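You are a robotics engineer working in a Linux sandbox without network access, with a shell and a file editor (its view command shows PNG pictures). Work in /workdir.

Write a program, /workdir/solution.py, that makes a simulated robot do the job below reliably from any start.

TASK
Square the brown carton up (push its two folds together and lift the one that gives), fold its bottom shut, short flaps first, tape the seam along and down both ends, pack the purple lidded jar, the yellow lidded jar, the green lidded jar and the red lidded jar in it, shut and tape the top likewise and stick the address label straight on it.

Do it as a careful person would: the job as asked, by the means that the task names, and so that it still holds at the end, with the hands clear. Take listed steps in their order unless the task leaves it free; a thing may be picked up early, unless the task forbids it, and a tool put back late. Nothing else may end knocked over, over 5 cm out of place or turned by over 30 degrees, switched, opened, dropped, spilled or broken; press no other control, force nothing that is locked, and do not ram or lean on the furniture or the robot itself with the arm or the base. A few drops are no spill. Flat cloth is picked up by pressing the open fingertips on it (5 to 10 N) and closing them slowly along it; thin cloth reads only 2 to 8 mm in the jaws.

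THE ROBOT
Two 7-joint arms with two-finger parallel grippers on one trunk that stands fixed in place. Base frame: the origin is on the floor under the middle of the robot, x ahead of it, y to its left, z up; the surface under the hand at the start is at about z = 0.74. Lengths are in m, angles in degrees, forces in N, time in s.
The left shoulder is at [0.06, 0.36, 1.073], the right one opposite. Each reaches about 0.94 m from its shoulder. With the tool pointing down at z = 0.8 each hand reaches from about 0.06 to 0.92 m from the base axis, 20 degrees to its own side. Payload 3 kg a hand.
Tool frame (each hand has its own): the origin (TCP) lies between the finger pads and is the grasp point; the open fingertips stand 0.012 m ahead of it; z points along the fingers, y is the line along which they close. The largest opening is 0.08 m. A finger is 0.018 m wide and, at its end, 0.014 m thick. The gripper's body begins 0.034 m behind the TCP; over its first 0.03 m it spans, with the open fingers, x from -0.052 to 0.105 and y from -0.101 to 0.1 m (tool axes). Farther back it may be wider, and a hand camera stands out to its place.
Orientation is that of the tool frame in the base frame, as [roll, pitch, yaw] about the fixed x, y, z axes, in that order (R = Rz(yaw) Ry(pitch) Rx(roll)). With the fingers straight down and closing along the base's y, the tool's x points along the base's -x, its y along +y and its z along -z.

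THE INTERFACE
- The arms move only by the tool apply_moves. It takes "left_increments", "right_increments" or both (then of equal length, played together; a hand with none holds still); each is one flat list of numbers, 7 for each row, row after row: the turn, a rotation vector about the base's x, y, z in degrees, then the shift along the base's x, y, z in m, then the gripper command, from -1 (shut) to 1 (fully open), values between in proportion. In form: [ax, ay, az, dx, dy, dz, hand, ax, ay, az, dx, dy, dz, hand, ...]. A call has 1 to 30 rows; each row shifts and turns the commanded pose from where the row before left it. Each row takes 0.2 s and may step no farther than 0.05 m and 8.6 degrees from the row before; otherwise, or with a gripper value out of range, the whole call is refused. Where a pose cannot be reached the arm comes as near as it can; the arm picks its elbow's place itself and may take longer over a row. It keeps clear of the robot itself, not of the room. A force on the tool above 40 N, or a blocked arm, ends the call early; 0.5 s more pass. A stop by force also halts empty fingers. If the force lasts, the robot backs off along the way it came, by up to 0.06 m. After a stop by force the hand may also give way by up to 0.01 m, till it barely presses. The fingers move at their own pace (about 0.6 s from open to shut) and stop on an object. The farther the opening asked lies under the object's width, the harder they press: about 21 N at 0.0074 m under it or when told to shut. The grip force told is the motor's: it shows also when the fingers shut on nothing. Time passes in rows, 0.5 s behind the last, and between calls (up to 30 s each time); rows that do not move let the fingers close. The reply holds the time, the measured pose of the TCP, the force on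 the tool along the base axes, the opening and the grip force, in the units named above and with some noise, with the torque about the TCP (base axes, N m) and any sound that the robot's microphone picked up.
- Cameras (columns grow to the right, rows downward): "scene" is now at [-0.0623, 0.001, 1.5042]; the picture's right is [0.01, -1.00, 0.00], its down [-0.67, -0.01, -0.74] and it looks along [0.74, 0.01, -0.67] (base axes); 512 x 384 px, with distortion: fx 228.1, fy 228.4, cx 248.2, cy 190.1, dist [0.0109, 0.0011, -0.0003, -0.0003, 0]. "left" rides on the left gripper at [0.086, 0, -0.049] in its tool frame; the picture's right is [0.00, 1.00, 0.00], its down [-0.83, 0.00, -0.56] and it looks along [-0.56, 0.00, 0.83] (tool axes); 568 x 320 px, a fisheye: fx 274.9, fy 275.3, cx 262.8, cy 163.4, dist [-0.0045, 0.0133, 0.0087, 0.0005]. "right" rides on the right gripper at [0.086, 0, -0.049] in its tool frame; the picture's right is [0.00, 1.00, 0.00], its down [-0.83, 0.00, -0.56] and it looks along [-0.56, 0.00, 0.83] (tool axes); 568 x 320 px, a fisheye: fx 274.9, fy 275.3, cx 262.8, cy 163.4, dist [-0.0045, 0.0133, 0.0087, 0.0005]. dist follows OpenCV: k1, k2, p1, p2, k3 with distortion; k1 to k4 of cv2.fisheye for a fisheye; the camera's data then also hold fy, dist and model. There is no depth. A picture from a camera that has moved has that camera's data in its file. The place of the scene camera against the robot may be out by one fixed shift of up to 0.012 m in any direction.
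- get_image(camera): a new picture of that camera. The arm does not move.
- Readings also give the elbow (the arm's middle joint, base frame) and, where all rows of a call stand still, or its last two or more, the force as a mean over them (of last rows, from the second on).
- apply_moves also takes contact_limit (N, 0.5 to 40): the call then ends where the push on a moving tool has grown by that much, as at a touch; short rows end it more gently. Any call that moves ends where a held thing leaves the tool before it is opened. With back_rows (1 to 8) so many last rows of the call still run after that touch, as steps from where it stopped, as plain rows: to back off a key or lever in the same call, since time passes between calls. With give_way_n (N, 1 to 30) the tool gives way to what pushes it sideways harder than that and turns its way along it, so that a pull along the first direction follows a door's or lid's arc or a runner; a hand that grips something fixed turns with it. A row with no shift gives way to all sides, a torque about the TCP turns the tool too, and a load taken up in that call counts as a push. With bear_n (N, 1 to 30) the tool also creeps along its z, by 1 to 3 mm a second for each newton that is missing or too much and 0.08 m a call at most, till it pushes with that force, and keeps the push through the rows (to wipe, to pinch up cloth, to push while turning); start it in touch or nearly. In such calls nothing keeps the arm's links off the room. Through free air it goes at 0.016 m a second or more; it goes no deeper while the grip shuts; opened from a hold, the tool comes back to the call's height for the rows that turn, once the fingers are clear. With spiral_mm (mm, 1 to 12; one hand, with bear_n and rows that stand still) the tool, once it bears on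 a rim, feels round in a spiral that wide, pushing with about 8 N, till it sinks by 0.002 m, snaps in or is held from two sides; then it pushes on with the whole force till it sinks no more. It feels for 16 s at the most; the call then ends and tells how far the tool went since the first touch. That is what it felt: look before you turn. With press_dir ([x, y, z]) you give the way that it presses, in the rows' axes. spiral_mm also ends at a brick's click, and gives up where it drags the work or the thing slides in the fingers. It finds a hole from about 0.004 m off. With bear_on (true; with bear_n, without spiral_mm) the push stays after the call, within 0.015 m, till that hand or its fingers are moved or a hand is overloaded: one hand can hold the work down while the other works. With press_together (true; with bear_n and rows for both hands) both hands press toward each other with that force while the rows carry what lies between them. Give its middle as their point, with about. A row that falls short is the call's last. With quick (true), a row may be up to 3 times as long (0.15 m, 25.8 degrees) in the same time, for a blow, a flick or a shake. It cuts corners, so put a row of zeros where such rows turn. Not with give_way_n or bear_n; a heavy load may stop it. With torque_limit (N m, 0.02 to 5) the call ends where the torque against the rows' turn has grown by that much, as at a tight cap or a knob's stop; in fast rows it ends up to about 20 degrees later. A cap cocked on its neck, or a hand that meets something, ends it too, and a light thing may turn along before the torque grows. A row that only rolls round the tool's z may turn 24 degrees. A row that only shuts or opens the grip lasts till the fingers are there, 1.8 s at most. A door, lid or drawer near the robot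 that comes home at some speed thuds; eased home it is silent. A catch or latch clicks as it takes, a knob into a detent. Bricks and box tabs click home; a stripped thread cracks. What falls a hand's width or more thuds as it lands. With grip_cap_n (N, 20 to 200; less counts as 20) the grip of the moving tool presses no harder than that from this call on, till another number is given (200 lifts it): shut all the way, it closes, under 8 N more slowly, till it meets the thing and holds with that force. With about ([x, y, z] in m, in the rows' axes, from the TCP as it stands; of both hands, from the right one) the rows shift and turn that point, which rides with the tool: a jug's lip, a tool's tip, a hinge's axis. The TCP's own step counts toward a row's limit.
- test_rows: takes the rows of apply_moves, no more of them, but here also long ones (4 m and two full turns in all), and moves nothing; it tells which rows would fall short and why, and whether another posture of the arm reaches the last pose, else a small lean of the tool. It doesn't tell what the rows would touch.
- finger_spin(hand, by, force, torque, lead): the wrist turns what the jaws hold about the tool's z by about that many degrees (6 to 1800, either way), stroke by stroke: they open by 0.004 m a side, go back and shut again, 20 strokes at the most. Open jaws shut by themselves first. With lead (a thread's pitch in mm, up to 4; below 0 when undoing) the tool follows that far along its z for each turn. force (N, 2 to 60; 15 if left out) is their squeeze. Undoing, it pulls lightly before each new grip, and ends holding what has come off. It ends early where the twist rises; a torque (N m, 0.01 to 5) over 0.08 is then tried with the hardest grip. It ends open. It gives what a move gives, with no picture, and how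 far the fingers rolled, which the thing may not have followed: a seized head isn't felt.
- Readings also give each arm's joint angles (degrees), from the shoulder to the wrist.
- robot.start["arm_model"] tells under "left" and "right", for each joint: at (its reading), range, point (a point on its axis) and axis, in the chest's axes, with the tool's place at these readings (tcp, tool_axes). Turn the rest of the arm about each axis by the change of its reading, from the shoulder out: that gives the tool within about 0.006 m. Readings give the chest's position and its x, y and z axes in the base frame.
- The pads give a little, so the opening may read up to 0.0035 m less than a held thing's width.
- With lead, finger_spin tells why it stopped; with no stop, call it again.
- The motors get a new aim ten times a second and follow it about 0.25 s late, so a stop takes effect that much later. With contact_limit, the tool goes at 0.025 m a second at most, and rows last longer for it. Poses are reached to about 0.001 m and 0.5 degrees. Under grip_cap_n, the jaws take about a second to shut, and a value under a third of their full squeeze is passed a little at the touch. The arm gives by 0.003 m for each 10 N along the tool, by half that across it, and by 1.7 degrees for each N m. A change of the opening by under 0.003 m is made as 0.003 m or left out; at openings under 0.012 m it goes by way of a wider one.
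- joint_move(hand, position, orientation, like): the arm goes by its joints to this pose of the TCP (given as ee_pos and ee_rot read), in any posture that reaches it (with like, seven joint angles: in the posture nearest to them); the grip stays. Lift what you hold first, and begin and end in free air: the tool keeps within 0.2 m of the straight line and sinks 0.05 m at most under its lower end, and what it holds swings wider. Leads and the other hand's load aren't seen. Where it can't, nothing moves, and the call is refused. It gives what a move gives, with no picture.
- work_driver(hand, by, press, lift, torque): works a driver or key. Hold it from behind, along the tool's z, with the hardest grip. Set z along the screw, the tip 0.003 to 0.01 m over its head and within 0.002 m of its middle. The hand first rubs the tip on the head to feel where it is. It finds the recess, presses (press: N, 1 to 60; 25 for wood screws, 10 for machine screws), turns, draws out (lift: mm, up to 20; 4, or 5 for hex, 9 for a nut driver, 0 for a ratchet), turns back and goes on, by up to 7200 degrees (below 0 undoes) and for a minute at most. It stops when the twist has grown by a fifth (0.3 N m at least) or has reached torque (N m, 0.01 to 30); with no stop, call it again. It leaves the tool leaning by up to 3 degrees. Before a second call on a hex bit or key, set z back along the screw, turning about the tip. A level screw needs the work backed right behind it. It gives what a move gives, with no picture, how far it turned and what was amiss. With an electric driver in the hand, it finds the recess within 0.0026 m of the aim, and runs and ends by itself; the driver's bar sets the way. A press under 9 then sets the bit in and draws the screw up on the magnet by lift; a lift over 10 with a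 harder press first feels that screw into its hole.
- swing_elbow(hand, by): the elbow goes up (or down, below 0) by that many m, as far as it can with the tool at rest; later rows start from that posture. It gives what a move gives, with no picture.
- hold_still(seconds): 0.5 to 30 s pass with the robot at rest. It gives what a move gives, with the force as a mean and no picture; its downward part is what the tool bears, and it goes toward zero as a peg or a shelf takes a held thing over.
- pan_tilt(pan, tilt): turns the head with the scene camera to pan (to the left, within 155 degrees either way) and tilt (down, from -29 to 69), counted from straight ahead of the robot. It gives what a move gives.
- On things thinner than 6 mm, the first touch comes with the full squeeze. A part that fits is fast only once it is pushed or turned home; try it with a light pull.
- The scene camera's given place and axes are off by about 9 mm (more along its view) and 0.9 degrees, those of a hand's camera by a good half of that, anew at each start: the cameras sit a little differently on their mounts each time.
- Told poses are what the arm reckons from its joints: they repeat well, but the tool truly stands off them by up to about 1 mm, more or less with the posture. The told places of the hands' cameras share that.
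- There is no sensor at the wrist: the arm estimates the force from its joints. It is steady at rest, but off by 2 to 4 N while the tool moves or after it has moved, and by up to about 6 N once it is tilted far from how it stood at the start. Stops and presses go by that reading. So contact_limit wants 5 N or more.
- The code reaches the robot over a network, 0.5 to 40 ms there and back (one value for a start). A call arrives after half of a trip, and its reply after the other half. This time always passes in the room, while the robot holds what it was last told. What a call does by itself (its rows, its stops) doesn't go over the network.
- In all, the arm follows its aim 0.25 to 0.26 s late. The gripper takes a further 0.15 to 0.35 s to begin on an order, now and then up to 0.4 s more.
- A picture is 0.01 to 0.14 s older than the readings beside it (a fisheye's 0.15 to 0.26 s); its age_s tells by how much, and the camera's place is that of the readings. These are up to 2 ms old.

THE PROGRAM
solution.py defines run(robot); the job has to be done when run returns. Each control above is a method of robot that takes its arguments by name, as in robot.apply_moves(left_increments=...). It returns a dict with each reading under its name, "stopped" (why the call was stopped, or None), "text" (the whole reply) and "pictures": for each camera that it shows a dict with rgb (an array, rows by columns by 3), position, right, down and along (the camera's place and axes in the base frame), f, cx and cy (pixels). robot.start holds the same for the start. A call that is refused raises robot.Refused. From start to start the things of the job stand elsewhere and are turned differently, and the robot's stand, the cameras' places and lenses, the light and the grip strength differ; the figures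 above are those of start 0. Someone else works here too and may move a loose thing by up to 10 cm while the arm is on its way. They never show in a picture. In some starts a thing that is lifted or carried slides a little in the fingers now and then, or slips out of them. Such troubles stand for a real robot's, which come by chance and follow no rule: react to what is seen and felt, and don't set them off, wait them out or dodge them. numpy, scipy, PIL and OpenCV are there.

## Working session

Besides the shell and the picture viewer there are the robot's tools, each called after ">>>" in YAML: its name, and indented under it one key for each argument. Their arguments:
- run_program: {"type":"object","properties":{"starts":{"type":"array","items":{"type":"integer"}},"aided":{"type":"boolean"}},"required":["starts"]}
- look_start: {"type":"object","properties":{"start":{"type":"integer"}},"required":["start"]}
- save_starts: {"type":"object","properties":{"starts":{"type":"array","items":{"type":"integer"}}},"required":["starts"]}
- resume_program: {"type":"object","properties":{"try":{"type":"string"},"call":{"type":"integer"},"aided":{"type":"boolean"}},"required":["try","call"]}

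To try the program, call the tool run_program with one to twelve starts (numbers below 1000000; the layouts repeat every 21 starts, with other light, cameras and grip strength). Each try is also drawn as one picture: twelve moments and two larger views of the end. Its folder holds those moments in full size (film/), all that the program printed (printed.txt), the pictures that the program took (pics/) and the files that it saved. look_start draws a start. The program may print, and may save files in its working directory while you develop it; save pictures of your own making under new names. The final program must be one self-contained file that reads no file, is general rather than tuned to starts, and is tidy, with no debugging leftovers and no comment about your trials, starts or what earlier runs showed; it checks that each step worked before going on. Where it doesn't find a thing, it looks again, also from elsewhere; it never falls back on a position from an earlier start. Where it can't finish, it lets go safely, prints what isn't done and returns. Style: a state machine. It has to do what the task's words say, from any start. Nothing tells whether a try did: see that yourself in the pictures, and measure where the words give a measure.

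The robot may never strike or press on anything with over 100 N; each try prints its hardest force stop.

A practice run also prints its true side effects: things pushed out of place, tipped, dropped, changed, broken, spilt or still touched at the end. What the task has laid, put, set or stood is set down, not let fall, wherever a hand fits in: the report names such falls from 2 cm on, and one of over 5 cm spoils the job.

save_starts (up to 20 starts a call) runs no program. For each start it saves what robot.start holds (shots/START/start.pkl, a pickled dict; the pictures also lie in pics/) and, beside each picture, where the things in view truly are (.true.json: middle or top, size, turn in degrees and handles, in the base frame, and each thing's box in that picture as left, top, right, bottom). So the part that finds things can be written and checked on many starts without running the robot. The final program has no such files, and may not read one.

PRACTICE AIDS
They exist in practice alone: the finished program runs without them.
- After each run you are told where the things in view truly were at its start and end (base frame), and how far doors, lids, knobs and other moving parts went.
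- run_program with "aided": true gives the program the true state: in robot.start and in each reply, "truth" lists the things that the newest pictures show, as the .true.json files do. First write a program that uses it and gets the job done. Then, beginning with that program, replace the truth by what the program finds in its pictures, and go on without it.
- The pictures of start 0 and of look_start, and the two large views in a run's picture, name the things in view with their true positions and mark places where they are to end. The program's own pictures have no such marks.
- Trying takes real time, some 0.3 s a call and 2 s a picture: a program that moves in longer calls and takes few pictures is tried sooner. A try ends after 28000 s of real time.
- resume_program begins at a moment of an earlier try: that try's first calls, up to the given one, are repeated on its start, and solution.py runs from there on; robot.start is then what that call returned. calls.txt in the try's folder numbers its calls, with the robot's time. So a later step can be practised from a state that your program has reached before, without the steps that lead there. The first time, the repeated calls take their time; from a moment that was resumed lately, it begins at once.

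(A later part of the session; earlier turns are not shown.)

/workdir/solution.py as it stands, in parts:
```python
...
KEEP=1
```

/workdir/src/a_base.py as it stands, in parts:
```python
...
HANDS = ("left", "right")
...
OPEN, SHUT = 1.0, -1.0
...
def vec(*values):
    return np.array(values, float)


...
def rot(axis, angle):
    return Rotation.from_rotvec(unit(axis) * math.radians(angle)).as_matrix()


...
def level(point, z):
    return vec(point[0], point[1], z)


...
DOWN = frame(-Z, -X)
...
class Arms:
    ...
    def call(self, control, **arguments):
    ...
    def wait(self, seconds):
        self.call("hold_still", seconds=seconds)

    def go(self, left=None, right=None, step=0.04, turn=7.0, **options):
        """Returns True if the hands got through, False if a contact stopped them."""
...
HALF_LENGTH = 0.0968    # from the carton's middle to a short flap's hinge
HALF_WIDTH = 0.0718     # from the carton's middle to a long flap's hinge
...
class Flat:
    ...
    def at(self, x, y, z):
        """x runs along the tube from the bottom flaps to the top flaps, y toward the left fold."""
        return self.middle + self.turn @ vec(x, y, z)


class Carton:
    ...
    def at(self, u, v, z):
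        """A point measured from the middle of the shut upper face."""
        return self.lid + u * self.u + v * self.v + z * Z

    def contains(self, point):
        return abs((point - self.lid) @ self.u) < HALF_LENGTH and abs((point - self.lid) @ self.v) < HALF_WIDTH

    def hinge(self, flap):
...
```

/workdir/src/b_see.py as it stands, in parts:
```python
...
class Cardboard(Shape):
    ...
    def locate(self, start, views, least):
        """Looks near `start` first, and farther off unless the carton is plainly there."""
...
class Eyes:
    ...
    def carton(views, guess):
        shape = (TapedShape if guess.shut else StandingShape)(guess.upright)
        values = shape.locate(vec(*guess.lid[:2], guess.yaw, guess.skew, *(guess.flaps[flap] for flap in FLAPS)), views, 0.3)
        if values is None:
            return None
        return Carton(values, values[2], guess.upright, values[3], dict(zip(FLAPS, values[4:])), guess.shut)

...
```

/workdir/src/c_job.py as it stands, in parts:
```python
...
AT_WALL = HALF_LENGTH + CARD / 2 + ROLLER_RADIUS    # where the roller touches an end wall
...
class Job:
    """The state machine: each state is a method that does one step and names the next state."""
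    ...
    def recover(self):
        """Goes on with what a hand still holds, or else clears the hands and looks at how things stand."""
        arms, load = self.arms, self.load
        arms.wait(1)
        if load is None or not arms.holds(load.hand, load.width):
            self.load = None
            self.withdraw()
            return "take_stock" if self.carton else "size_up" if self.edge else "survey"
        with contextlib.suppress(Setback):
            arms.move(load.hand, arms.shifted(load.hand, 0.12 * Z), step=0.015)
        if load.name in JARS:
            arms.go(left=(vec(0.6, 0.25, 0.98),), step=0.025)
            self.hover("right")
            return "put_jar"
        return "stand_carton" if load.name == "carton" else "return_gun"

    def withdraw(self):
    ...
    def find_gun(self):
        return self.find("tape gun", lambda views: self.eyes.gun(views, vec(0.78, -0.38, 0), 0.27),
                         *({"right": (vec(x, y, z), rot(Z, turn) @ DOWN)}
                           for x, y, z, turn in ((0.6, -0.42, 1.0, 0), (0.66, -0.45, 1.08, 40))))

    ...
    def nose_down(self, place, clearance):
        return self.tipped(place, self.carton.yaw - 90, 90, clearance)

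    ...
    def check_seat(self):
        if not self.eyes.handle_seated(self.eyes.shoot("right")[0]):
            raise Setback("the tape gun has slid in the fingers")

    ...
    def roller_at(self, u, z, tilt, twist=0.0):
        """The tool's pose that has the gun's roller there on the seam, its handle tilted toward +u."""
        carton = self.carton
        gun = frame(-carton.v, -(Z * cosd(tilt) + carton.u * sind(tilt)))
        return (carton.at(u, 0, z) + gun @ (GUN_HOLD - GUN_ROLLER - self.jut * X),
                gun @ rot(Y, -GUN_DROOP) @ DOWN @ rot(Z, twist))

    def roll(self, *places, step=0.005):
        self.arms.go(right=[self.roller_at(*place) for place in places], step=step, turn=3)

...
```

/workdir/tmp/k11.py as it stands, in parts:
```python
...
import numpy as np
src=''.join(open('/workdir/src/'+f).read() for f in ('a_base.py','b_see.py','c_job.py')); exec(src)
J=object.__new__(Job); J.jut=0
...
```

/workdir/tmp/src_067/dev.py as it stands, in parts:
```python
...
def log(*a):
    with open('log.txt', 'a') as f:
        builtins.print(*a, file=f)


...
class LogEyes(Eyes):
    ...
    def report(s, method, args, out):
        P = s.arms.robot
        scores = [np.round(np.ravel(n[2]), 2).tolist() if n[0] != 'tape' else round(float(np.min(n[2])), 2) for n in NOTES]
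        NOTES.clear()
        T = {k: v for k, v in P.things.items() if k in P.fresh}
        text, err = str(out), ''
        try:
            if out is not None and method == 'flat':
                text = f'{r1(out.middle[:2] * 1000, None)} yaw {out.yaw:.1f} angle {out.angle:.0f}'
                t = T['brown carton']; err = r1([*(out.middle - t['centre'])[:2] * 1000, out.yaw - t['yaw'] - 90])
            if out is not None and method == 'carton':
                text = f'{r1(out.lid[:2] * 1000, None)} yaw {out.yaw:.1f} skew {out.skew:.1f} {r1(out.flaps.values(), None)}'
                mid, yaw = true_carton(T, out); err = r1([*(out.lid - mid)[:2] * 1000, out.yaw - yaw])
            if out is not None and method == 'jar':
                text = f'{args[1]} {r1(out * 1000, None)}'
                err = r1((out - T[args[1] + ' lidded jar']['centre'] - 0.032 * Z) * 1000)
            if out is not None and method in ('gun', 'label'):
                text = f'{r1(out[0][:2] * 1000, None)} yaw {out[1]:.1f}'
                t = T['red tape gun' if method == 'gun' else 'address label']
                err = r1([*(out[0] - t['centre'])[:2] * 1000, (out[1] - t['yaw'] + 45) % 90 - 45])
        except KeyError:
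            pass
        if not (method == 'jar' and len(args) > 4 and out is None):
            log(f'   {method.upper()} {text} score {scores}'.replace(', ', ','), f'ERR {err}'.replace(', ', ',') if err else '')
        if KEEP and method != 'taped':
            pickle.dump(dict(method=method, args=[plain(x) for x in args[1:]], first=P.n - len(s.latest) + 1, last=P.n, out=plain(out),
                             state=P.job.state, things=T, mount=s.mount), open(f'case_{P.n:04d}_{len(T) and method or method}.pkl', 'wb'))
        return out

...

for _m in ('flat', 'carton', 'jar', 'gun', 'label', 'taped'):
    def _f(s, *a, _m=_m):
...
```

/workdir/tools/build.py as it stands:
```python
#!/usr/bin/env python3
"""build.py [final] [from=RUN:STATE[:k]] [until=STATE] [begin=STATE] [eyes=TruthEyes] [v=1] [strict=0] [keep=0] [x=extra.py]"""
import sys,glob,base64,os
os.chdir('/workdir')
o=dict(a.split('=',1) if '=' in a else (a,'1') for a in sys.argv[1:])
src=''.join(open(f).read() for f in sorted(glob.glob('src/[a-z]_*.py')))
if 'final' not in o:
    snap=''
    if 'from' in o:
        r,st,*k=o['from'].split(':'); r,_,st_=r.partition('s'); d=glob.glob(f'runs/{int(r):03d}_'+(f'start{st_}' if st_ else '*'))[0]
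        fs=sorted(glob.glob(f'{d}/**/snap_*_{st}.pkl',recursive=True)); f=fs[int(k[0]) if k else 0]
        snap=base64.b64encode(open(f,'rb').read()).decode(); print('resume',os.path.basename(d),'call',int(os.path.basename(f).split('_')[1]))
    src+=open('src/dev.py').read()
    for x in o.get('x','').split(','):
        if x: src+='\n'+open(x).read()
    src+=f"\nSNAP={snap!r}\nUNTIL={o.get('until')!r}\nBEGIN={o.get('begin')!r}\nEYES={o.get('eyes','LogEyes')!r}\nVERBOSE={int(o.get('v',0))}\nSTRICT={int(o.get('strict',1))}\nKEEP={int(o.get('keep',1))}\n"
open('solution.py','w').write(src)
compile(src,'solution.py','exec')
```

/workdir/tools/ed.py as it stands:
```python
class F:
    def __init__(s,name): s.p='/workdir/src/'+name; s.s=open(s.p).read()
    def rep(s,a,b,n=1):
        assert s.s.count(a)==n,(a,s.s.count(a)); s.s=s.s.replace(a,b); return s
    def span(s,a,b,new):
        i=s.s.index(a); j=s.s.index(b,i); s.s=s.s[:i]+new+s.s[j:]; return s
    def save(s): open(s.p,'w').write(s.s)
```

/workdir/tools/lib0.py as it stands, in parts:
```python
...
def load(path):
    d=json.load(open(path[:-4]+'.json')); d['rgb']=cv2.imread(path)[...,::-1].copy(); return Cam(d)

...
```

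```bash
cd /workdir && python3 - <<'E'
s=open('src/dev.py').read()
s=s.replace("for _m in ('flat', 'carton', 'jar', 'gun', 'label', 'taped'):","for _m in ('flat', 'carton', 'jar', 'gun', 'label', 'taped', 'handle_seated'):")
s=s.replace("if KEEP and method != 'taped':","if KEEP and method not in ('taped', 'handle_seated'):")
open('src/dev.py','w').write(s)
E
python3 tools/build.py from=63s15:take_gun until=turn_over v=1
```

```text
resume 063_start15 call 136
```

>>> resume_program:
  try: "063_start15"
  call: 136
  aided: true

```text
start 15: the program ran to its end; ended at 376 s after 70 calls; force stops 0; side effects: none; picture: runs/068_start15/film.png
truly, at the start (base frame, m): brown carton middle [0.723, 0.021, 0.742], turned -97.0 degrees; purple lidded jar middle [0.756, 0.284, 0.782], turned -88.0 degrees; brown carton inside top [0.678, 0.027, 0.813], turned -97.0 degrees; yellow lidded jar middle [0.772, 0.195, 0.782], turned -70.0 degrees; green lidded jar middle [0.84, 0.3, 0.782], turned -75.0 degrees; red lidded jar middle [0.857, 0.211, 0.782], turned -92.0 degrees; address label middle [0.852, -0.296, 0.815], turned -89.0 degrees; brown carton back bottom flap middle [0.619, -0.106, 0.751], turned to 0.0 degrees (shut 90.0, open 0.0); brown carton back wall middle [0.704, -0.117, 0.751], turned to 178.0 degrees (shut 90.0, open 0.0); brown carton front bottom flap middle [0.637, 0.033, 0.742], turned to 0.0 degrees (shut 90.0, open 0.0); brown carton back top flap middle [0.79, -0.129, 0.751], turned to 0.0 degrees (shut 90.0, open 0.0); brown carton left bottom flap middle [0.644, 0.057, 0.748], turned to 0.0 degrees (shut 90.0, open 0.0); parcel board middle [0.806, 0.248, 0.745], turned -80.0 degrees; brown carton left wall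 middle [0.726, 0.046, 0.748], turned to 2.0 degrees (shut 90.0, open 0.0); brown carton front top flap middle [0.808, 0.01, 0.742], turned to 0.0 degrees (shut 90.0, open 0.0); brown carton left top flap middle [0.808, 0.036, 0.748], turned to 0.0 degrees (shut 90.0, open 0.0)
truly, at the end (base frame, m): brown carton middle [0.654, -0.14, 0.861], turned -3.0 degrees; purple lidded jar middle [0.756, 0.284, 0.782], turned -88.0 degrees; brown carton inside top [0.658, -0.068, 0.906], turned -3.0 degrees; yellow lidded jar middle [0.772, 0.195, 0.782], turned -70.0 degrees; green lidded jar middle [0.84, 0.3, 0.782], turned -75.0 degrees; red lidded jar middle [0.857, 0.211, 0.782], turned -92.0 degrees; address label middle [0.852, -0.296, 0.815], turned -89.0 degrees; brown carton front bottom flap middle [0.656, -0.104, 0.912], turned to 90.3 degrees (shut 90.0, open 0.0); brown carton back bottom flap middle [0.667, -0.033, 0.912], turned to 90.3 degrees (shut 90.0, open 0.0); brown carton left bottom flap middle [0.6, -0.066, 0.908], turned to 90.0 degrees (shut 90.0, open 0.0); brown carton right bottom flap middle [0.722, -0.071, 0.908], turned to 90.0 degrees (shut 90.0, open 0.0); brown carton back wall middle [0.669, 0.003, 0.861], turned to 92.7 degrees (shut 90.0, open 0.0); brown carton left wall middle [0.565, -0.062, 0.861], turned to 87.3 degrees (shut 90.0, open 0.0); brown carton right wall middle [0.758, -0.074, 0.861], turned to 87.3 degrees (shut 90.0, open 0.0); brown carton front top flap middle [0.654, -0.139, 0.775], turned to 0.6 degrees (shut 90.0, open 0.0); brown carton back top flap middle [0.669, 0.002, 0.775], turned to 1.9 degrees (shut 90.0, open 0.0)
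truly, parts that move: brown carton back bottom flap turns from 90 (shut) to 0 (open) degrees: 0 at the start, -89.2 to 90.4 on the way, 90.3 at the end; brown carton back wall turns from 90 (shut) to 0 (open) degrees: 178 at the start, 46.6 to 178 on the way, 92.7 at the end; brown carton front bottom flap turns from 90 (shut) to 0 (open) degrees: 0 at the start, -90.4 to 90.3 on the way, 90.3 at the end; brown carton back top flap turns from 90 (shut) to 0 (open) degrees: 0 at the start, -0.4 to 3.8 on the way, 1.9 at the end; brown carton left bottom flap turns from 90 (shut) to 0 (open) degrees: 0 at the start, 0 to 102.3 on the way, 90 at the end; brown carton left wall turns from 90 (shut) to 0 (open) degrees: 2 at the start, 2 to 133.4 on the way, 87.3 at the end; brown carton front top flap turns from 90 (shut) to 0 (open) degrees: 0 at the start, -1.9 to 4.8 on the way, 0.6 at the end; brown carton left top flap turns from 90 (shut) to 0 (open) degrees: 0 at the start, 0 to 0 on the way, 0 at the end
```

```bash
cd /workdir && cut -c1-210 runs/068_start15/log.txt | sed -n '1,26p;42,62p'
```

```text
== take_gun (after call 136)
137 t259 find:890 |R [601,-419,998] F[-3.1,0.6,-1.1] g79.7 q[0,4,-6,125,0,51,-6]
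   GUN [752,-443] yaw -0.8 score [[0.77]] ERR [-0.7,0.2,-0.8]
140 t263 take_gun:1206 |R [705,-457,864] F[-3.1,0.0,1.6] g49.7 q[-4,29,-5,116,12,19,-17]
   GUN [752,-442] yaw -0.7 score [[0.7]] ERR [-1.2,0.6,-0.7]
143 t265 take_gun:1211 |R [705,-457,815] F[-3.6,-0.5,-0.7] g49.7 q[-5,35,-2,115,13,14,-19]
144 t267 take_gun:1212 |R [705,-458,765] F[-2.7,-0.6,1.5] g49.7 q[-7,42,-1,112,14,10,-20]
145 t269 grasp:858 |R [705,-458,765] F[-4.9,-0.5,2.9] g22.0 q[-6,42,-1,112,14,10,-19] T[0.37,-0.84,0.08]
146 t270 grasp:862 |R [705,-457,794] F[-2.0,0.9,-6.2] g22.0 q[-6,38,-2,114,13,13,-19]
147 t276 take_gun:1218 |R [705,-457,970] F[1.3,-1.8,-3.5] g22.0 q[-24,42,-3,86,66,97,47]
== carry_gun (after call 147)
148 t277 carry_gun:1224 |R [705,-457,1030] F[1.3,-1.0,-2.6] g22.0 q[-24,37,-3,85,66,99,52]
   HANDLE_SEATED True score [[0.61,0.58]] 
151 t281 carry_gun:1226 |R [822,-120,1029] F[1.0,-3.4,-3.9] g22.0 q[1,48,7,69,75,72,66]
== tape_far_end (after call 151)
152 t282 tape_far_end:1252 |R [832,-78,1046] F[0.1,-1.4,-2.6] g22.0 q[4,52,8,62,74,70,76]
   HANDLE_SEATED True score [[0.54,0.5]] 
155 t285 roll:1237 |R [819,-78,1048] F[7.1,-1.5,-5.5] g22.9 q[4,48,8,68,75,69,78] T[0.37,-1.09,0.12] >> heard: rip
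156 t287 roll:1237 |R [819,-78,1096] F[7.5,-3.8,-3.3] g25.0 q[4,45,8,67,74,70,88] T[0.03,-1.26,0.25] >> heard: rip
157 t290 roll:1237 |R [815,-76,1132] F[0.2,-2.5,-3.7] g22.0 q[5,43,6,66,74,72,81] >> heard: rip
   HANDLE_SEATED True score [[0.54,0.52]] 
160 t292 roll:1237 |R [791,-75,1134] F[-0.7,-2.8,-4.2] g22.0 q[5,36,6,75,76,70,76]
== tape_seam (after call 160)
161 t295 roll_on_lid:1242 |R [792,-75,1115] F[0.3,-1.7,5.2] g22.0 q[5,38,7,76,76,70,74]
162 t299 roll_on_lid:1242 |R [722,-69,1115] F[1.4,-3.4,1.9] g22.0 q[4,25,8,95,80,67,68] >> heard: rip, rip
163 t300 tape_seam:1277 |L [600,-62,930] F[-0.1,0.0,3.0] g79.9 q[48,27,-10,109,-14,29,47]
178 t330 roll:1237 |R [365,-39,934] F[-8.1,-0.9,-1.8] g22.0 q[9,3,22,165,141,78,-77]
179 t331 roll:1237 |R [365,-40,924] F[-6.6,0.1,-2.7] g22.0 q[8,6,22,164,141,79,-79] >> heard: rip
180 t332 roll:1237 |R [366,-39,924] F[-8.8,0.1,-3.2] g22.0 q[8,6,22,164,141,78,-78]
181 t333 roll:1237 |R [367,-39,912] F[-7.5,-0.3,-3.6] g22.0 q[8,9,21,163,140,80,-80] T[0.2,0.53,0.05]
182 t338 roll:1237 |R [460,-48,1169] F[0.1,-1.5,-4.5] g22.0 q[10,-24,14,146,100,56,35] >> heard: snap
183 t341 tape_near_end:1304 |R [661,-291,1029] F[1.5,-1.3,-2.7] g22.0 q[-6,21,-6,111,75,86,47]
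184 t342 tape_near_end:1305 |L [685,-13,935] F[2.0,1.7,3.1] g49.9 q[11,37,16,94,42,45,-100]
185 t344 tape_near_end:1306 |L [675,93,1054] F[0.7,0.4,1.8] g49.9 q[19,20,3,94,10,63,-78]
== return_gun (after call 185) jut 2.2 hang -4.2
186 t345 return_gun:1314 |R [705,-461,1030] F[0.5,-1.4,-5.4] g22.0 q[-19,38,-10,85,70,102,51]
187 t347 return_gun:1315 |R [706,-460,952] F[0.7,-0.6,-5.3] g22.0 q[-19,44,-9,84,69,99,46]
188 t353 return_gun:1316 |R [706,-461,794] F[-2.6,-0.4,-4.2] g22.0 q[-1,39,-6,113,22,14,-26]
189 t355 set_down:867 |R [706,-461,765] F[-3.4,-1.0,-2.1] g22.0 q[-3,42,-4,112,23,10,-27]
190 t356 set_down:869 |R [706,-461,764] F[-2.5,0.3,-0.3] g48.1 q[-3,43,-4,112,23,11,-27]
191 t358 return_gun:1318 |R [706,-461,844] F[-3.5,1.3,1.1] g48.1 q[1,32,-9,115,20,18,-24] T[-0.16,-0.51,-0.29]
192 t360 find:890 |R [602,-423,999] F[-2.5,-0.1,-0.1] g79.9 q[9,4,-16,125,1,51,-8]
   GUN [756,-445] yaw -1.5 score [[0.78]] ERR [0.2,0.1,-0.5]
== take_stock (after call 194)
195 t366 find:890 |L [638,25,1053] F[1.8,1.7,3.6] g79.9 q[25,21,4,94,4,64,-67] |R [623,-158,1052] F[-0.6,0.9,-1.3] g79.9 q[19,8,0,111,6,59,-70]
   CARTON [661,-67] yaw -3.6 skew -2.6 [90,90,90,90] score [[0.46]] ERR [-0.8,0.9,-0.0]
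== check_tape (after call 198)
```

```bash
cd /workdir/tools && cat > /tmp/e2.py <<'E'
from ed import F
f=F('c_job.py')
f.rep('''        return "stand_carton" if load.name == "carton" else "return_gun"
''','''        if load.name == "carton":
            return "stand_carton"
        u, v, z = self.carton.locate(arms.aim["right"][0])
        if v > -0.2:
            arms.go(right=self.nose_down(self.carton.at(max(u, -0.14), -0.2, 0), 0.19), step=0.025)
        return "return_gun"
''')
f.save()
F('a_base.py').rep('''    def contains(self, point):
        return abs((point - self.lid) @ self.u) < HALF_LENGTH and abs((point - self.lid) @ self.v) < HALF_WIDTH
''','''    def locate(self, point):
        return (point - self.lid) @ self.u, (point - self.lid) @ self.v

    def contains(self, point):
        return all(np.abs(self.locate(point)) < (HALF_LENGTH, HALF_WIDTH))
''').save()
F('c_job.py').rep("u, v, z = self.carton.locate","u, v = self.carton.locate").save()
E
PYTHONPATH=. python3 /tmp/e2.py; cd ..; cat > exp/s2.py <<'E'
def gun_truth(self):
    P = self.arms.robot
    t = P.things.get('red tape gun')
    log('   GUNTRUTH', 'fresh' if 'red tape gun' in P.fresh else 'stale', {k: v for k, v in t.items() if k in ('centre', 'yaw', 'tilt', 'handles')})

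def gun_survey(self):
    arms = self.arms
    arms.robot.fresh = set()
    for r, l in (((0.6, -0.42, 1.0, 0), (0.62, 0.15, 1.1, -20)), ((0.66, -0.45, 1.08, 40), (0.72, 0.2, 1.06, -60)),
                 ((0.72, -0.22, 1.1, 0), (0.7, 0.08, 1.1, -10)), ((0.76, -0.28, 1.04, 70), (0.76, 0.14, 1.04, -80))):
        arms.go(**{h: [(level(arms.aim[h][0], 1.1),), (vec(*p[:3]), rot(Z, p[3]) @ DOWN, OPEN)] for h, p in (('right', r), ('left', l))})
        for h in HANDS:
            arms.wait(0.5)
            arms.call('get_image', camera=h)
    gun_truth(self)

_recover = Job.recover
def recover(self):
    had = self.load
    out = _recover(self)
    if had and had.name == 'tape gun' and self.load is None:
        gun_survey(self)
        try:
            self.find_gun()
        except Setback:
            raise Halt
    return out
Job.recover = recover

_far = Job.tape_far_end
def tape_far_end(self):
    self.cycles = getattr(self, 'cycles', 0) + 1
    log('   CYCLE', self.cycles)
    self.visits.clear()
    if self.cycles % 8 == 0:
        return _far(self)
    self.arms.go(right=self.roller_at(AT_WALL + 0.012, -0.05, 5), step=0.02)
    self.check_seat()
    self.arms.wait(2)
    self.roll((AT_WALL + 0.012, -0.002, 5))
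    self.roll((AT_WALL + 0.01, 0.036, 5))
    self.check_seat()
    self.arms.go(right=[self.nose_down(self.carton.at(AT_WALL + 0.055, -0.15, 0), 0.12), self.nose_down(self.carton.at(0.02, -0.22, 0), 0.09)])
    self.quick = True
    return 'return_gun'
Job.tape_far_end = tape_far_end

_ret = Job.return_gun
def return_gun(self):
    quick, self.quick = getattr(self, 'quick', False), False
    out = _ret(self)
    if self.arms.reading['time'] > 1400:
        raise Halt
    return 'take_gun' if quick and not self.gun_astray else out
Job.return_gun = return_gun
Job.check_tape = lambda self: 'hold_shut'
E
python3 tools/build.py strict=0 x=exp/s2.py
```

```text
(no output)
```

>>> run_program:
  starts: [1,14,9,11,15,18,0,2,4,5]
  aided: true

```text
start 1: the program ran to its end; ended at 472 s after 271 calls; force stops 0; side effects: none; picture: runs/069_start1/film.png
truly, at the start (base frame, m): brown carton middle [0.724, 0.006, 0.742], turned -105.0 degrees; purple lidded jar middle [0.762, 0.29, 0.782], turned -98.0 degrees; brown carton inside top [0.681, 0.017, 0.813], turned -105.0 degrees; yellow lidded jar middle [0.762, 0.2, 0.782], turned -80.0 degrees; green lidded jar middle [0.848, 0.29, 0.782], turned -85.0 degrees; red lidded jar middle [0.848, 0.2, 0.782], turned -102.0 degrees; address label middle [0.849, -0.3, 0.815], turned -83.0 degrees; brown carton right bottom flap middle [0.602, -0.133, 0.744], turned to -0.0 degrees (shut 90.0, open 0.0); brown carton back bottom flap middle [0.605, -0.108, 0.751], turned to 0.0 degrees (shut 90.0, open 0.0); brown carton back wall middle [0.688, -0.13, 0.751], turned to 178.0 degrees (shut 90.0, open 0.0); brown carton back top flap middle [0.772, -0.152, 0.751], turned to 0.0 degrees (shut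 90.0, open 0.0); brown carton front bottom flap middle [0.64, 0.028, 0.742], turned to 0.0 degrees (shut 90.0, open 0.0); brown carton left bottom flap middle [0.65, 0.051, 0.748], turned to 0.0 degrees (shut 90.0, open 0.0); brown carton left wall middle [0.73, 0.03, 0.748], turned to 2.0 degrees (shut 90.0, open 0.0); red tape gun middle [0.746, -0.44, 0.769], turned 14.0 degrees; brown carton front top flap middle [0.807, -0.016, 0.742], turned to 0.0 degrees (shut 90.0, open 0.0)
truly, at the end (base frame, m): brown carton middle [0.644, -0.154, 0.861], turned -4.0 degrees; purple lidded jar middle [0.762, 0.29, 0.782], turned -98.0 degrees; brown carton inside top [0.649, -0.083, 0.906], turned -4.0 degrees; yellow lidded jar middle [0.762, 0.2, 0.782], turned -80.0 degrees; green lidded jar middle [0.848, 0.29, 0.782], turned -85.0 degrees; red lidded jar middle [0.848, 0.2, 0.782], turned -102.0 degrees; address label middle [0.849, -0.3, 0.815], turned -83.0 degrees; brown carton back bottom flap middle [0.658, -0.04, 0.934], turned to 52.6 degrees (shut 90.0, open 0.0); brown carton back wall middle [0.66, -0.011, 0.861], turned to 92.1 degrees (shut 90.0, open 0.0); brown carton right bottom flap middle [0.713, -0.086, 0.909], turned to 88.5 degrees (shut 90.0, open 0.0); brown carton right wall middle [0.748, -0.09, 0.861], turned to 87.9 degrees (shut 90.0, open 0.0); red tape gun middle [0.674, -0.504, 0.789], turned -135.0 degrees; brown carton left bottom flap middle [0.591, -0.079, 0.909], turned to 88.5 degrees (shut 90.0, open 0.0); brown carton front bottom flap middle [0.646, -0.126, 0.934], turned to 52.6 degrees (shut 90.0, open 0.0); parcel board middle [0.805, 0.245, 0.745], turned -90.0 degrees; brown carton back top flap middle [0.66, -0.012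, 0.775], turned to 0.4 degrees (shut 90.0, open 0.0)
truly, parts that move: brown carton right bottom flap turns from 90 (shut) to 0 (open) degrees: -0 at the start, -0 to 103 on the way, 88.5 at the end; brown carton back bottom flap turns from 90 (shut) to 0 (open) degrees: 0 at the start, -88.2 to 90.3 on the way, 52.6 at the end; brown carton back wall turns from 90 (shut) to 0 (open) degrees: 178 at the start, 46.6 to 178 on the way, 92.1 at the end; brown carton back top flap turns from 90 (shut) to 0 (open) degrees: 0 at the start, -1.4 to 1 on the way, 0.4 at the end; brown carton front bottom flap turns from 90 (shut) to 0 (open) degrees: 0 at the start, -90.2 to 90.3 on the way, 52.6 at the end; brown carton left bottom flap turns from 90 (shut) to 0 (open) degrees: 0 at the start, 0 to 103.1 on the way, 88.5 at the end; brown carton left wall turns from 90 (shut) to 0 (open) degrees: 2 at the start, 2 to 89.6 on the way, 87.9 at the end; brown carton front top flap turns from 90 (shut) to 0 (open) degrees: 0 at the start, 0 to 6.9 on the way, 1.4 at the end
Setback in return_gun: stopped in row 14 (right hand): the held thing left the tool; the commanded pose is now the measured one

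start 14: the program ran to its end; ended at 715 s after 428 calls; force stops 0; side effects: none; picture: runs/069_start14/film.png
truly, at the start (base frame, m): brown carton middle [0.728, 0.019, 0.742], turned -101.0 degrees; purple lidded jar middle [0.762, 0.29, 0.782], turned -98.0 degrees; brown carton inside top [0.684, 0.028, 0.813], turned -101.0 degrees; yellow lidded jar middle [0.762, 0.2, 0.782], turned -80.0 degrees; green lidded jar middle [0.848, 0.29, 0.782], turned -85.0 degrees; red lidded jar middle [0.848, 0.2, 0.782], turned -102.0 degrees; address label middle [0.85, -0.278, 0.815], turned -96.0 degrees; brown carton back wall middle [0.7, -0.118, 0.751], turned to 178.0 degrees (shut 90.0, open 0.0); brown carton back bottom flap middle [0.615, -0.101, 0.751], turned to 0.0 degrees (shut 90.0, open 0.0); brown carton back top flap middle [0.784, -0.136, 0.751], turned to 0.0 degrees (shut 90.0, open 0.0); brown carton front bottom flap middle [0.643, 0.036, 0.742], turned to 0.0 degrees (shut 90.0, open 0.0); brown carton left wall middle [0.733, 0.043, 0.748], turned to 2.0 degrees (shut 90.0, open 0.0); brown carton left bottom flap middle [0.652, 0.06, 0.748], turned to 0.0 degrees (shut 90.0, open 0.0); brown carton front top flap middle [0.812, 0.001, 0.742], turned to 0.0 degrees (shut 90.0, open 0.0); brown carton left top flap middle [0.813, 0.027, 0.748], turned to 0.0 degrees (shut 90.0, open 0.0); parcel board middle [0.805, 0.245, 0.745], turned -90.0 degrees
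truly, at the end (base frame, m): brown carton middle [0.627, -0.147, 0.861], turned -5.0 degrees; purple lidded jar middle [0.762, 0.29, 0.782], turned -98.0 degrees; brown carton inside top [0.633, -0.076, 0.906], turned -5.0 degrees; yellow lidded jar middle [0.762, 0.2, 0.782], turned -80.0 degrees; green lidded jar middle [0.848, 0.29, 0.782], turned -85.0 degrees; red lidded jar middle [0.848, 0.2, 0.782], turned -102.0 degrees; address label middle [0.85, -0.278, 0.815], turned -96.0 degrees; brown carton back bottom flap middle [0.64, -0.033, 0.934], turned to 52.4 degrees (shut 90.0, open 0.0); brown carton back wall middle [0.643, -0.005, 0.861], turned to 91.4 degrees (shut 90.0, open 0.0); brown carton right bottom flap middle [0.696, -0.08, 0.91], turned to 87.9 degrees (shut 90.0, open 0.0); brown carton right wall middle [0.732, -0.084, 0.861], turned to 88.6 degrees (shut 90.0, open 0.0); brown carton front bottom flap middle [0.63, -0.119, 0.934], turned to 52.2 degrees (shut 90.0, open 0.0); brown carton left bottom flap middle [0.574, -0.072, 0.91], turned to 87.9 degrees (shut 90.0, open 0.0); parcel board middle [0.805, 0.245, 0.745], turned -90.0 degrees; brown carton back top flap middle [0.643, -0.005, 0.775], turned to 0.4 degrees (shut 90.0, open 0.0); red tape gun middle [0.613, -0.276, 0.789], turned -163.0 degrees
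truly, parts that move: brown carton back wall turns from 90 (shut) to 0 (open) degrees: 178 at the start, 46.5 to 178 on the way, 91.4 at the end; brown carton back bottom flap turns from 90 (shut) to 0 (open) degrees: 0 at the start, -88.4 to 90.3 on the way, 52.4 at the end; brown carton back top flap turns from 90 (shut) to 0 (open) degrees: 0 at the start, -0.6 to 2.6 on the way, 0.4 at the end; brown carton front bottom flap turns from 90 (shut) to 0 (open) degrees: 0 at the start, -90.5 to 90.3 on the way, 52.2 at the end; brown carton left wall turns from 90 (shut) to 0 (open) degrees: 2 at the start, 2 to 89.8 on the way, 88.6 at the end; brown carton left bottom flap turns from 90 (shut) to 0 (open) degrees: 0 at the start, 0 to 102 on the way, 87.9 at the end; brown carton front top flap turns from 90 (shut) to 0 (open) degrees: 0 at the start, -2.2 to 6 on the way, 1.2 at the end; brown carton left top flap turns from 90 (shut) to 0 (open) degrees: 0 at the start, 0 to 0 on the way, -0 at the end
Setback in tape_far_end: the tape gun has slid in the fingers
Setback in hold_shut: nothing is under the hand
Setback in take_gun: the right hand fell short of its aim
Setback in return_gun: stopped in row 1 (right hand): the held thing left the tool; the commanded pose is now the measured one

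start 9: the program ran to its end; ended at 1343 s after 801 calls; force stops 0; side effects: none; picture: runs/069_start9/film.png
truly, at the start (base frame, m): brown carton middle [0.727, 0.029, 0.742], turned -88.0 degrees; purple lidded jar middle [0.76, 0.312, 0.782], turned -96.0 degrees; brown carton inside top [0.683, 0.028, 0.813], turned -88.0 degrees; yellow lidded jar middle [0.763, 0.222, 0.782], turned -78.0 degrees; green lidded jar middle [0.846, 0.315, 0.782], turned -83.0 degrees; red lidded jar middle [0.849, 0.225, 0.782], turned -100.0 degrees; address label middle [0.818, -0.289, 0.815], turned -99.0 degrees; brown carton back bottom flap middle [0.646, -0.114, 0.751], turned to 0.0 degrees (shut 90.0, open 0.0); brown carton back wall middle [0.732, -0.111, 0.751], turned to 178.0 degrees (shut 90.0, open 0.0); brown carton front bottom flap middle [0.641, 0.026, 0.742], turned to 0.0 degrees (shut 90.0, open 0.0); brown carton left bottom flap middle [0.644, 0.051, 0.748], turned to 0.0 degrees (shut 90.0, open 0.0); brown carton left wall middle [0.726, 0.054, 0.748], turned to 2.0 degrees (shut 90.0, open 0.0); brown carton back top flap middle [0.819, -0.108, 0.751], turned to 0.0 degrees (shut 90.0, open 0.0); parcel board middle [0.804, 0.269, 0.745], turned -88.0 degrees; label feeder middle [0.844, -0.293, 0.777], turned -99.0 degrees
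truly, at the end (base frame, m): brown carton middle [0.315, -0.408, 0.052], turned 98.0 degrees; purple lidded jar middle [0.76, 0.312, 0.782], turned -96.0 degrees; brown carton inside top [0.386, -0.398, 0.008], turned 98.0 degrees; yellow lidded jar middle [0.763, 0.222, 0.782], turned -78.0 degrees; green lidded jar middle [0.846, 0.315, 0.782], turned -83.0 degrees; red lidded jar middle [0.849, 0.225, 0.782], turned -100.0 degrees; address label middle [0.818, -0.289, 0.815], turned -99.0 degrees; red tape gun middle [0.757, -0.425, 0.769], turned 10.0 degrees; parcel board middle [0.804, 0.269, 0.745], turned -88.0 degrees; label feeder middle [0.844, -0.293, 0.777], turned -99.0 degrees
truly, parts that move: brown carton back bottom flap turns from 90 (shut) to 0 (open) degrees: 0 at the start, -89.3 to 90.6 on the way, 90.3 at the end; brown carton back wall turns from 90 (shut) to 0 (open) degrees: 178 at the start, 46.1 to 178 on the way, 92.3 at the end; brown carton front bottom flap turns from 90 (shut) to 0 (open) degrees: 0 at the start, -90.3 to 90.3 on the way, 90.3 at the end; brown carton left bottom flap turns from 90 (shut) to 0 (open) degrees: 0 at the start, 0 to 103.6 on the way, 90 at the end; brown carton left wall turns from 90 (shut) to 0 (open) degrees: 2 at the start, 2 to 90.5 on the way, 87.7 at the end; brown carton back top flap turns from 90 (shut) to 0 (open) degrees: 0 at the start, -1.6 to 1.9 on the way, 0.7 at the end; brown carton left top flap turns from 90 (shut) to 0 (open) degrees: 0 at the start, 0 to 0 on the way, 0 at the end; brown carton right bottom flap turns from 90 (shut) to 0 (open) degrees: -0 at the start, -0 to 103.1 on the way, 90 at the end
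Setback in tape_seam: nothing is under the hand
Setback in take_stock: the carton is not to be seen
Setback in take_stock: the carton is not to be seen
Setback in take_stock: the carton is not to be seen
Setback in take_stock: the carton is not to be seen
Setback in take_stock: the carton is not to be seen
Setback in take_stock: the carton is not to be seen
Not done: shutting and taping the bottom; packing the purple jar; packing the yellow jar; packing the green jar; packing the red jar; shutting and taping the top; sticking the label on straight

start 11: the program ran to its end; ended at 698 s after 424 calls; force stops 1, the hardest at 45 N; side effects: none; picture: runs/069_start11/film.png
truly, at the start (base frame, m): brown carton middle [0.742, 0.018, 0.742], turned -88.0 degrees; purple lidded jar middle [0.761, 0.285, 0.782], turned -100.0 degrees; brown carton inside top [0.697, 0.016, 0.813], turned -88.0 degrees; yellow lidded jar middle [0.757, 0.195, 0.782], turned -82.0 degrees; green lidded jar middle [0.846, 0.282, 0.782], turned -87.0 degrees; red lidded jar middle [0.843, 0.192, 0.782], turned -104.0 degrees; address label middle [0.822, -0.276, 0.815], turned -92.0 degrees; brown carton back bottom flap middle [0.661, -0.125, 0.751], turned to 0.0 degrees (shut 90.0, open 0.0); brown carton back wall middle [0.747, -0.122, 0.751], turned to 178.0 degrees (shut 90.0, open 0.0); label feeder middle [0.848, -0.277, 0.777], turned -92.0 degrees; brown carton front bottom flap middle [0.655, 0.014, 0.742], turned to 0.0 degrees (shut 90.0, open 0.0); brown carton back top flap middle [0.834, -0.118, 0.751], turned to 0.0 degrees (shut 90.0, open 0.0); brown carton left bottom flap middle [0.658, 0.04, 0.748], turned to 0.0 degrees (shut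 90.0, open 0.0); red tape gun middle [0.756, -0.464, 0.769], turned 3.0 degrees; brown carton left wall middle [0.741, 0.043, 0.748], turned to 2.0 degrees (shut 90.0, open 0.0)
truly, at the end (base frame, m): brown carton middle [0.636, -0.157, 0.861], turned -3.0 degrees; purple lidded jar middle [0.761, 0.285, 0.782], turned -100.0 degrees; brown carton inside top [0.64, -0.085, 0.906], turned -3.0 degrees; yellow lidded jar middle [0.757, 0.195, 0.782], turned -82.0 degrees; green lidded jar middle [0.846, 0.282, 0.782], turned -87.0 degrees; red lidded jar middle [0.843, 0.192, 0.782], turned -104.0 degrees; address label middle [0.822, -0.276, 0.815], turned -92.0 degrees; brown carton back bottom flap middle [0.645, -0.042, 0.934], turned to 52.3 degrees (shut 90.0, open 0.0); brown carton back wall middle [0.647, -0.013, 0.861], turned to 91.3 degrees (shut 90.0, open 0.0); brown carton right bottom flap middle [0.702, -0.088, 0.91], turned to 87.9 degrees (shut 90.0, open 0.0); brown carton right wall middle [0.738, -0.091, 0.861], turned to 88.7 degrees (shut 90.0, open 0.0); brown carton front bottom flap middle [0.637, -0.129, 0.934], turned to 52.3 degrees (shut 90.0, open 0.0); brown carton left bottom flap middle [0.58, -0.082, 0.91], turned to 87.9 degrees (shut 90.0, open 0.0); parcel board middle [0.802, 0.238, 0.745], turned -92.0 degrees; brown carton back top flap middle [0.647, -0.014, 0.775], turned to 0.7 degrees (shut 90.0, open 0.0); brown carton right top flap middle [0.738, -0.091, 0.779], turned to 0.7 degrees (shut 90.0, open 0.0)
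truly, parts that move: brown carton back bottom flap turns from 90 (shut) to 0 (open) degrees: 0 at the start, -89.5 to 90.4 on the way, 52.3 at the end; brown carton back wall turns from 90 (shut) to 0 (open) degrees: 178 at the start, 46.7 to 178 on the way, 91.3 at the end; brown carton front bottom flap turns from 90 (shut) to 0 (open) degrees: 0 at the start, -89.7 to 90.3 on the way, 52.3 at the end; brown carton back top flap turns from 90 (shut) to 0 (open) degrees: 0 at the start, -0.9 to 1.4 on the way, 0.7 at the end; brown carton left bottom flap turns from 90 (shut) to 0 (open) degrees: 0 at the start, 0 to 102.9 on the way, 87.9 at the end; brown carton left wall turns from 90 (shut) to 0 (open) degrees: 2 at the start, 2 to 89.8 on the way, 88.7 at the end; brown carton right bottom flap turns from 90 (shut) to 0 (open) degrees: -0 at the start, -0 to 102.9 on the way, 87.9 at the end; brown carton left top flap turns from 90 (shut) to 0 (open) degrees: 0 at the start, 0 to 0 on the way, -0 at the end
Setback in carry_gun: the tape gun has slid in the fingers
Setback in return_gun: stopped in row 13 (right hand): the force on the tool passed its limit at 45 N (the readings are from after the stop); the commanded pose is now the measured one
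Setback in take_gun: the right hand fell short of its aim
Setback in return_gun: the right hand fell short of its aim
Setback in hold_shut: nothing is under the hand
Setback in tape_far_end: stopped in row 5 (right hand): the held thing left the tool; the commanded pose is now the measured one

start 15: the program ran to its end; ended at 1412 s after 867 calls; force stops 0; side effects: none; picture: runs/069_start15/film.png
truly, at the start (base frame, m): brown carton middle [0.723, 0.021, 0.742], turned -97.0 degrees; purple lidded jar middle [0.756, 0.284, 0.782], turned -88.0 degrees; brown carton inside top [0.678, 0.027, 0.813], turned -97.0 degrees; yellow lidded jar middle [0.772, 0.195, 0.782], turned -70.0 degrees; green lidded jar middle [0.84, 0.3, 0.782], turned -75.0 degrees; red lidded jar middle [0.857, 0.211, 0.782], turned -92.0 degrees; address label middle [0.852, -0.296, 0.815], turned -89.0 degrees; brown carton back bottom flap middle [0.619, -0.106, 0.751], turned to 0.0 degrees (shut 90.0, open 0.0); brown carton back wall middle [0.704, -0.117, 0.751], turned to 178.0 degrees (shut 90.0, open 0.0); brown carton front bottom flap middle [0.637, 0.033, 0.742], turned to 0.0 degrees (shut 90.0, open 0.0); brown carton back top flap middle [0.79, -0.129, 0.751], turned to 0.0 degrees (shut 90.0, open 0.0); brown carton left bottom flap middle [0.644, 0.057, 0.748], turned to 0.0 degrees (shut 90.0, open 0.0); parcel board middle [0.806, 0.248, 0.745], turned -80.0 degrees; brown carton left wall middle [0.726, 0.046, 0.748], turned to 2.0 degrees (shut 90.0, open 0.0); brown carton front top flap middle [0.808, 0.01, 0.742], turned to 0.0 degrees (shut 90.0, open 0.0); brown carton left top flap middle [0.808, 0.036, 0.748], turned to 0.0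 degrees (shut 90.0, open 0.0)
truly, at the end (base frame, m): brown carton middle [0.636, -0.148, 0.861], turned -4.0 degrees; purple lidded jar middle [0.756, 0.284, 0.782], turned -88.0 degrees; brown carton inside top [0.641, -0.077, 0.906], turned -4.0 degrees; yellow lidded jar middle [0.772, 0.195, 0.782], turned -70.0 degrees; green lidded jar middle [0.84, 0.3, 0.782], turned -75.0 degrees; red lidded jar middle [0.857, 0.211, 0.782], turned -92.0 degrees; address label middle [0.852, -0.296, 0.815], turned -89.0 degrees; brown carton back bottom flap middle [0.647, -0.041, 0.912], turned to 90.3 degrees (shut 90.0, open 0.0); brown carton left bottom flap middle [0.581, -0.073, 0.908], turned to 90.0 degrees (shut 90.0, open 0.0); brown carton front bottom flap middle [0.638, -0.113, 0.912], turned to 90.3 degrees (shut 90.0, open 0.0); brown carton right bottom flap middle [0.704, -0.081, 0.908], turned to 90.0 degrees (shut 90.0, open 0.0); brown carton back wall middle [0.649, -0.005, 0.861], turned to 91.3 degrees (shut 90.0, open 0.0); brown carton left wall middle [0.546, -0.069, 0.861], turned to 88.7 degrees (shut 90.0, open 0.0); brown carton right wall middle [0.739, -0.084, 0.861], turned to 88.7 degrees (shut 90.0, open 0.0); brown carton back top flap middle [0.649, -0.006, 0.775], turned to 0.8 degrees (shut 90.0, open 0.0); red tape gun middle [0.754, -0.453, 0.769], turned -1.0 degrees
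truly, parts that move: brown carton back bottom flap turns from 90 (shut) to 0 (open) degrees: 0 at the start, -89.3 to 90.3 on the way, 90.3 at the end; brown carton back wall turns from 90 (shut) to 0 (open) degrees: 178 at the start, 46.9 to 178 on the way, 91.3 at the end; brown carton front bottom flap turns from 90 (shut) to 0 (open) degrees: 0 at the start, -90 to 90.3 on the way, 90.3 at the end; brown carton back top flap turns from 90 (shut) to 0 (open) degrees: 0 at the start, -1.2 to 2.3 on the way, 0.8 at the end; brown carton left bottom flap turns from 90 (shut) to 0 (open) degrees: 0 at the start, 0 to 102.9 on the way, 90 at the end; brown carton left wall turns from 90 (shut) to 0 (open) degrees: 2 at the start, 2 to 89.4 on the way, 88.7 at the end; brown carton front top flap turns from 90 (shut) to 0 (open) degrees: 0 at the start, -1.8 to 5.2 on the way, 0.7 at the end; brown carton left top flap turns from 90 (shut) to 0 (open) degrees: 0 at the start, 0 to 0 on the way, -0 at the end
Setback in take_gun: stopped in row 6 (right hand): the held thing left the tool; the commanded pose is now the measured one
Setback in take_gun: stopped in row 4 (right hand): the held thing left the tool; the commanded pose is now the measured one
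Setback in return_gun: stopped in row 9 (right hand): the held thing left the tool; the commanded pose is now the measured one

start 18: the program ran to its end; ended at 371 s after 227 calls; force stops 0; side effects: none; picture: runs/069_start18/film.png
truly, at the start (base frame, m): brown carton middle [0.729, 0.015, 0.742], turned -96.0 degrees; purple lidded jar middle [0.762, 0.29, 0.782], turned -98.0 degrees; brown carton inside top [0.685, 0.02, 0.813], turned -96.0 degrees; yellow lidded jar middle [0.762, 0.2, 0.782], turned -80.0 degrees; green lidded jar middle [0.848, 0.29, 0.782], turned -85.0 degrees; red lidded jar middle [0.848, 0.2, 0.782], turned -102.0 degrees; address label middle [0.841, -0.3, 0.815], turned -84.0 degrees; brown carton back bottom flap middle [0.63, -0.115, 0.751], turned to 0.0 degrees (shut 90.0, open 0.0); brown carton back wall middle [0.716, -0.124, 0.751], turned to 178.0 degrees (shut 90.0, open 0.0); brown carton back top flap middle [0.801, -0.132, 0.751], turned to 0.0 degrees (shut 90.0, open 0.0); brown carton front bottom flap middle [0.644, 0.024, 0.742], turned to 0.0 degrees (shut 90.0, open 0.0); brown carton left bottom flap middle [0.65, 0.049, 0.748], turned to 0.0 degrees (shut 90.0, open 0.0); brown carton left wall middle [0.732, 0.04, 0.748], turned to 2.0 degrees (shut 90.0, open 0.0); brown carton front top flap middle [0.815, 0.007, 0.742], turned to 0.0 degrees (shut 90.0, open 0.0); label feeder middle [0.867, -0.297, 0.777], turned -84.0 degrees; brown carton left top flap middle [0.814, 0.032, 0.748], turned to 0.0 degrees (shut 90.0, open 0.0)
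truly, at the end (base frame, m): brown carton middle [0.641, -0.154, 0.861], turned -4.0 degrees; purple lidded jar middle [0.762, 0.29, 0.782], turned -98.0 degrees; brown carton inside top [0.645, -0.082, 0.906], turned -4.0 degrees; yellow lidded jar middle [0.762, 0.2, 0.782], turned -80.0 degrees; green lidded jar middle [0.848, 0.29, 0.782], turned -85.0 degrees; red lidded jar middle [0.848, 0.2, 0.782], turned -102.0 degrees; address label middle [0.841, -0.3, 0.815], turned -84.0 degrees; brown carton back bottom flap middle [0.653, -0.039, 0.934], turned to 52.5 degrees (shut 90.0, open 0.0); brown carton back wall middle [0.655, -0.011, 0.861], turned to 92.2 degrees (shut 90.0, open 0.0); brown carton right bottom flap middle [0.709, -0.085, 0.909], turned to 88.5 degrees (shut 90.0, open 0.0); red tape gun middle [0.732, -0.448, 0.789], turned 176.0 degrees; brown carton right wall middle [0.744, -0.088, 0.861], turned to 87.8 degrees (shut 90.0, open 0.0); brown carton left bottom flap middle [0.587, -0.08, 0.909], turned to 88.5 degrees (shut 90.0, open 0.0); brown carton front bottom flap middle [0.642, -0.125, 0.934], turned to 52.6 degrees (shut 90.0, open 0.0); parcel board middle [0.805, 0.245, 0.745], turned -90.0 degrees; brown carton back top flap middle [0.655, -0.011, 0.775], turned to -0.0 degrees (shut 90.0, open 0.0)
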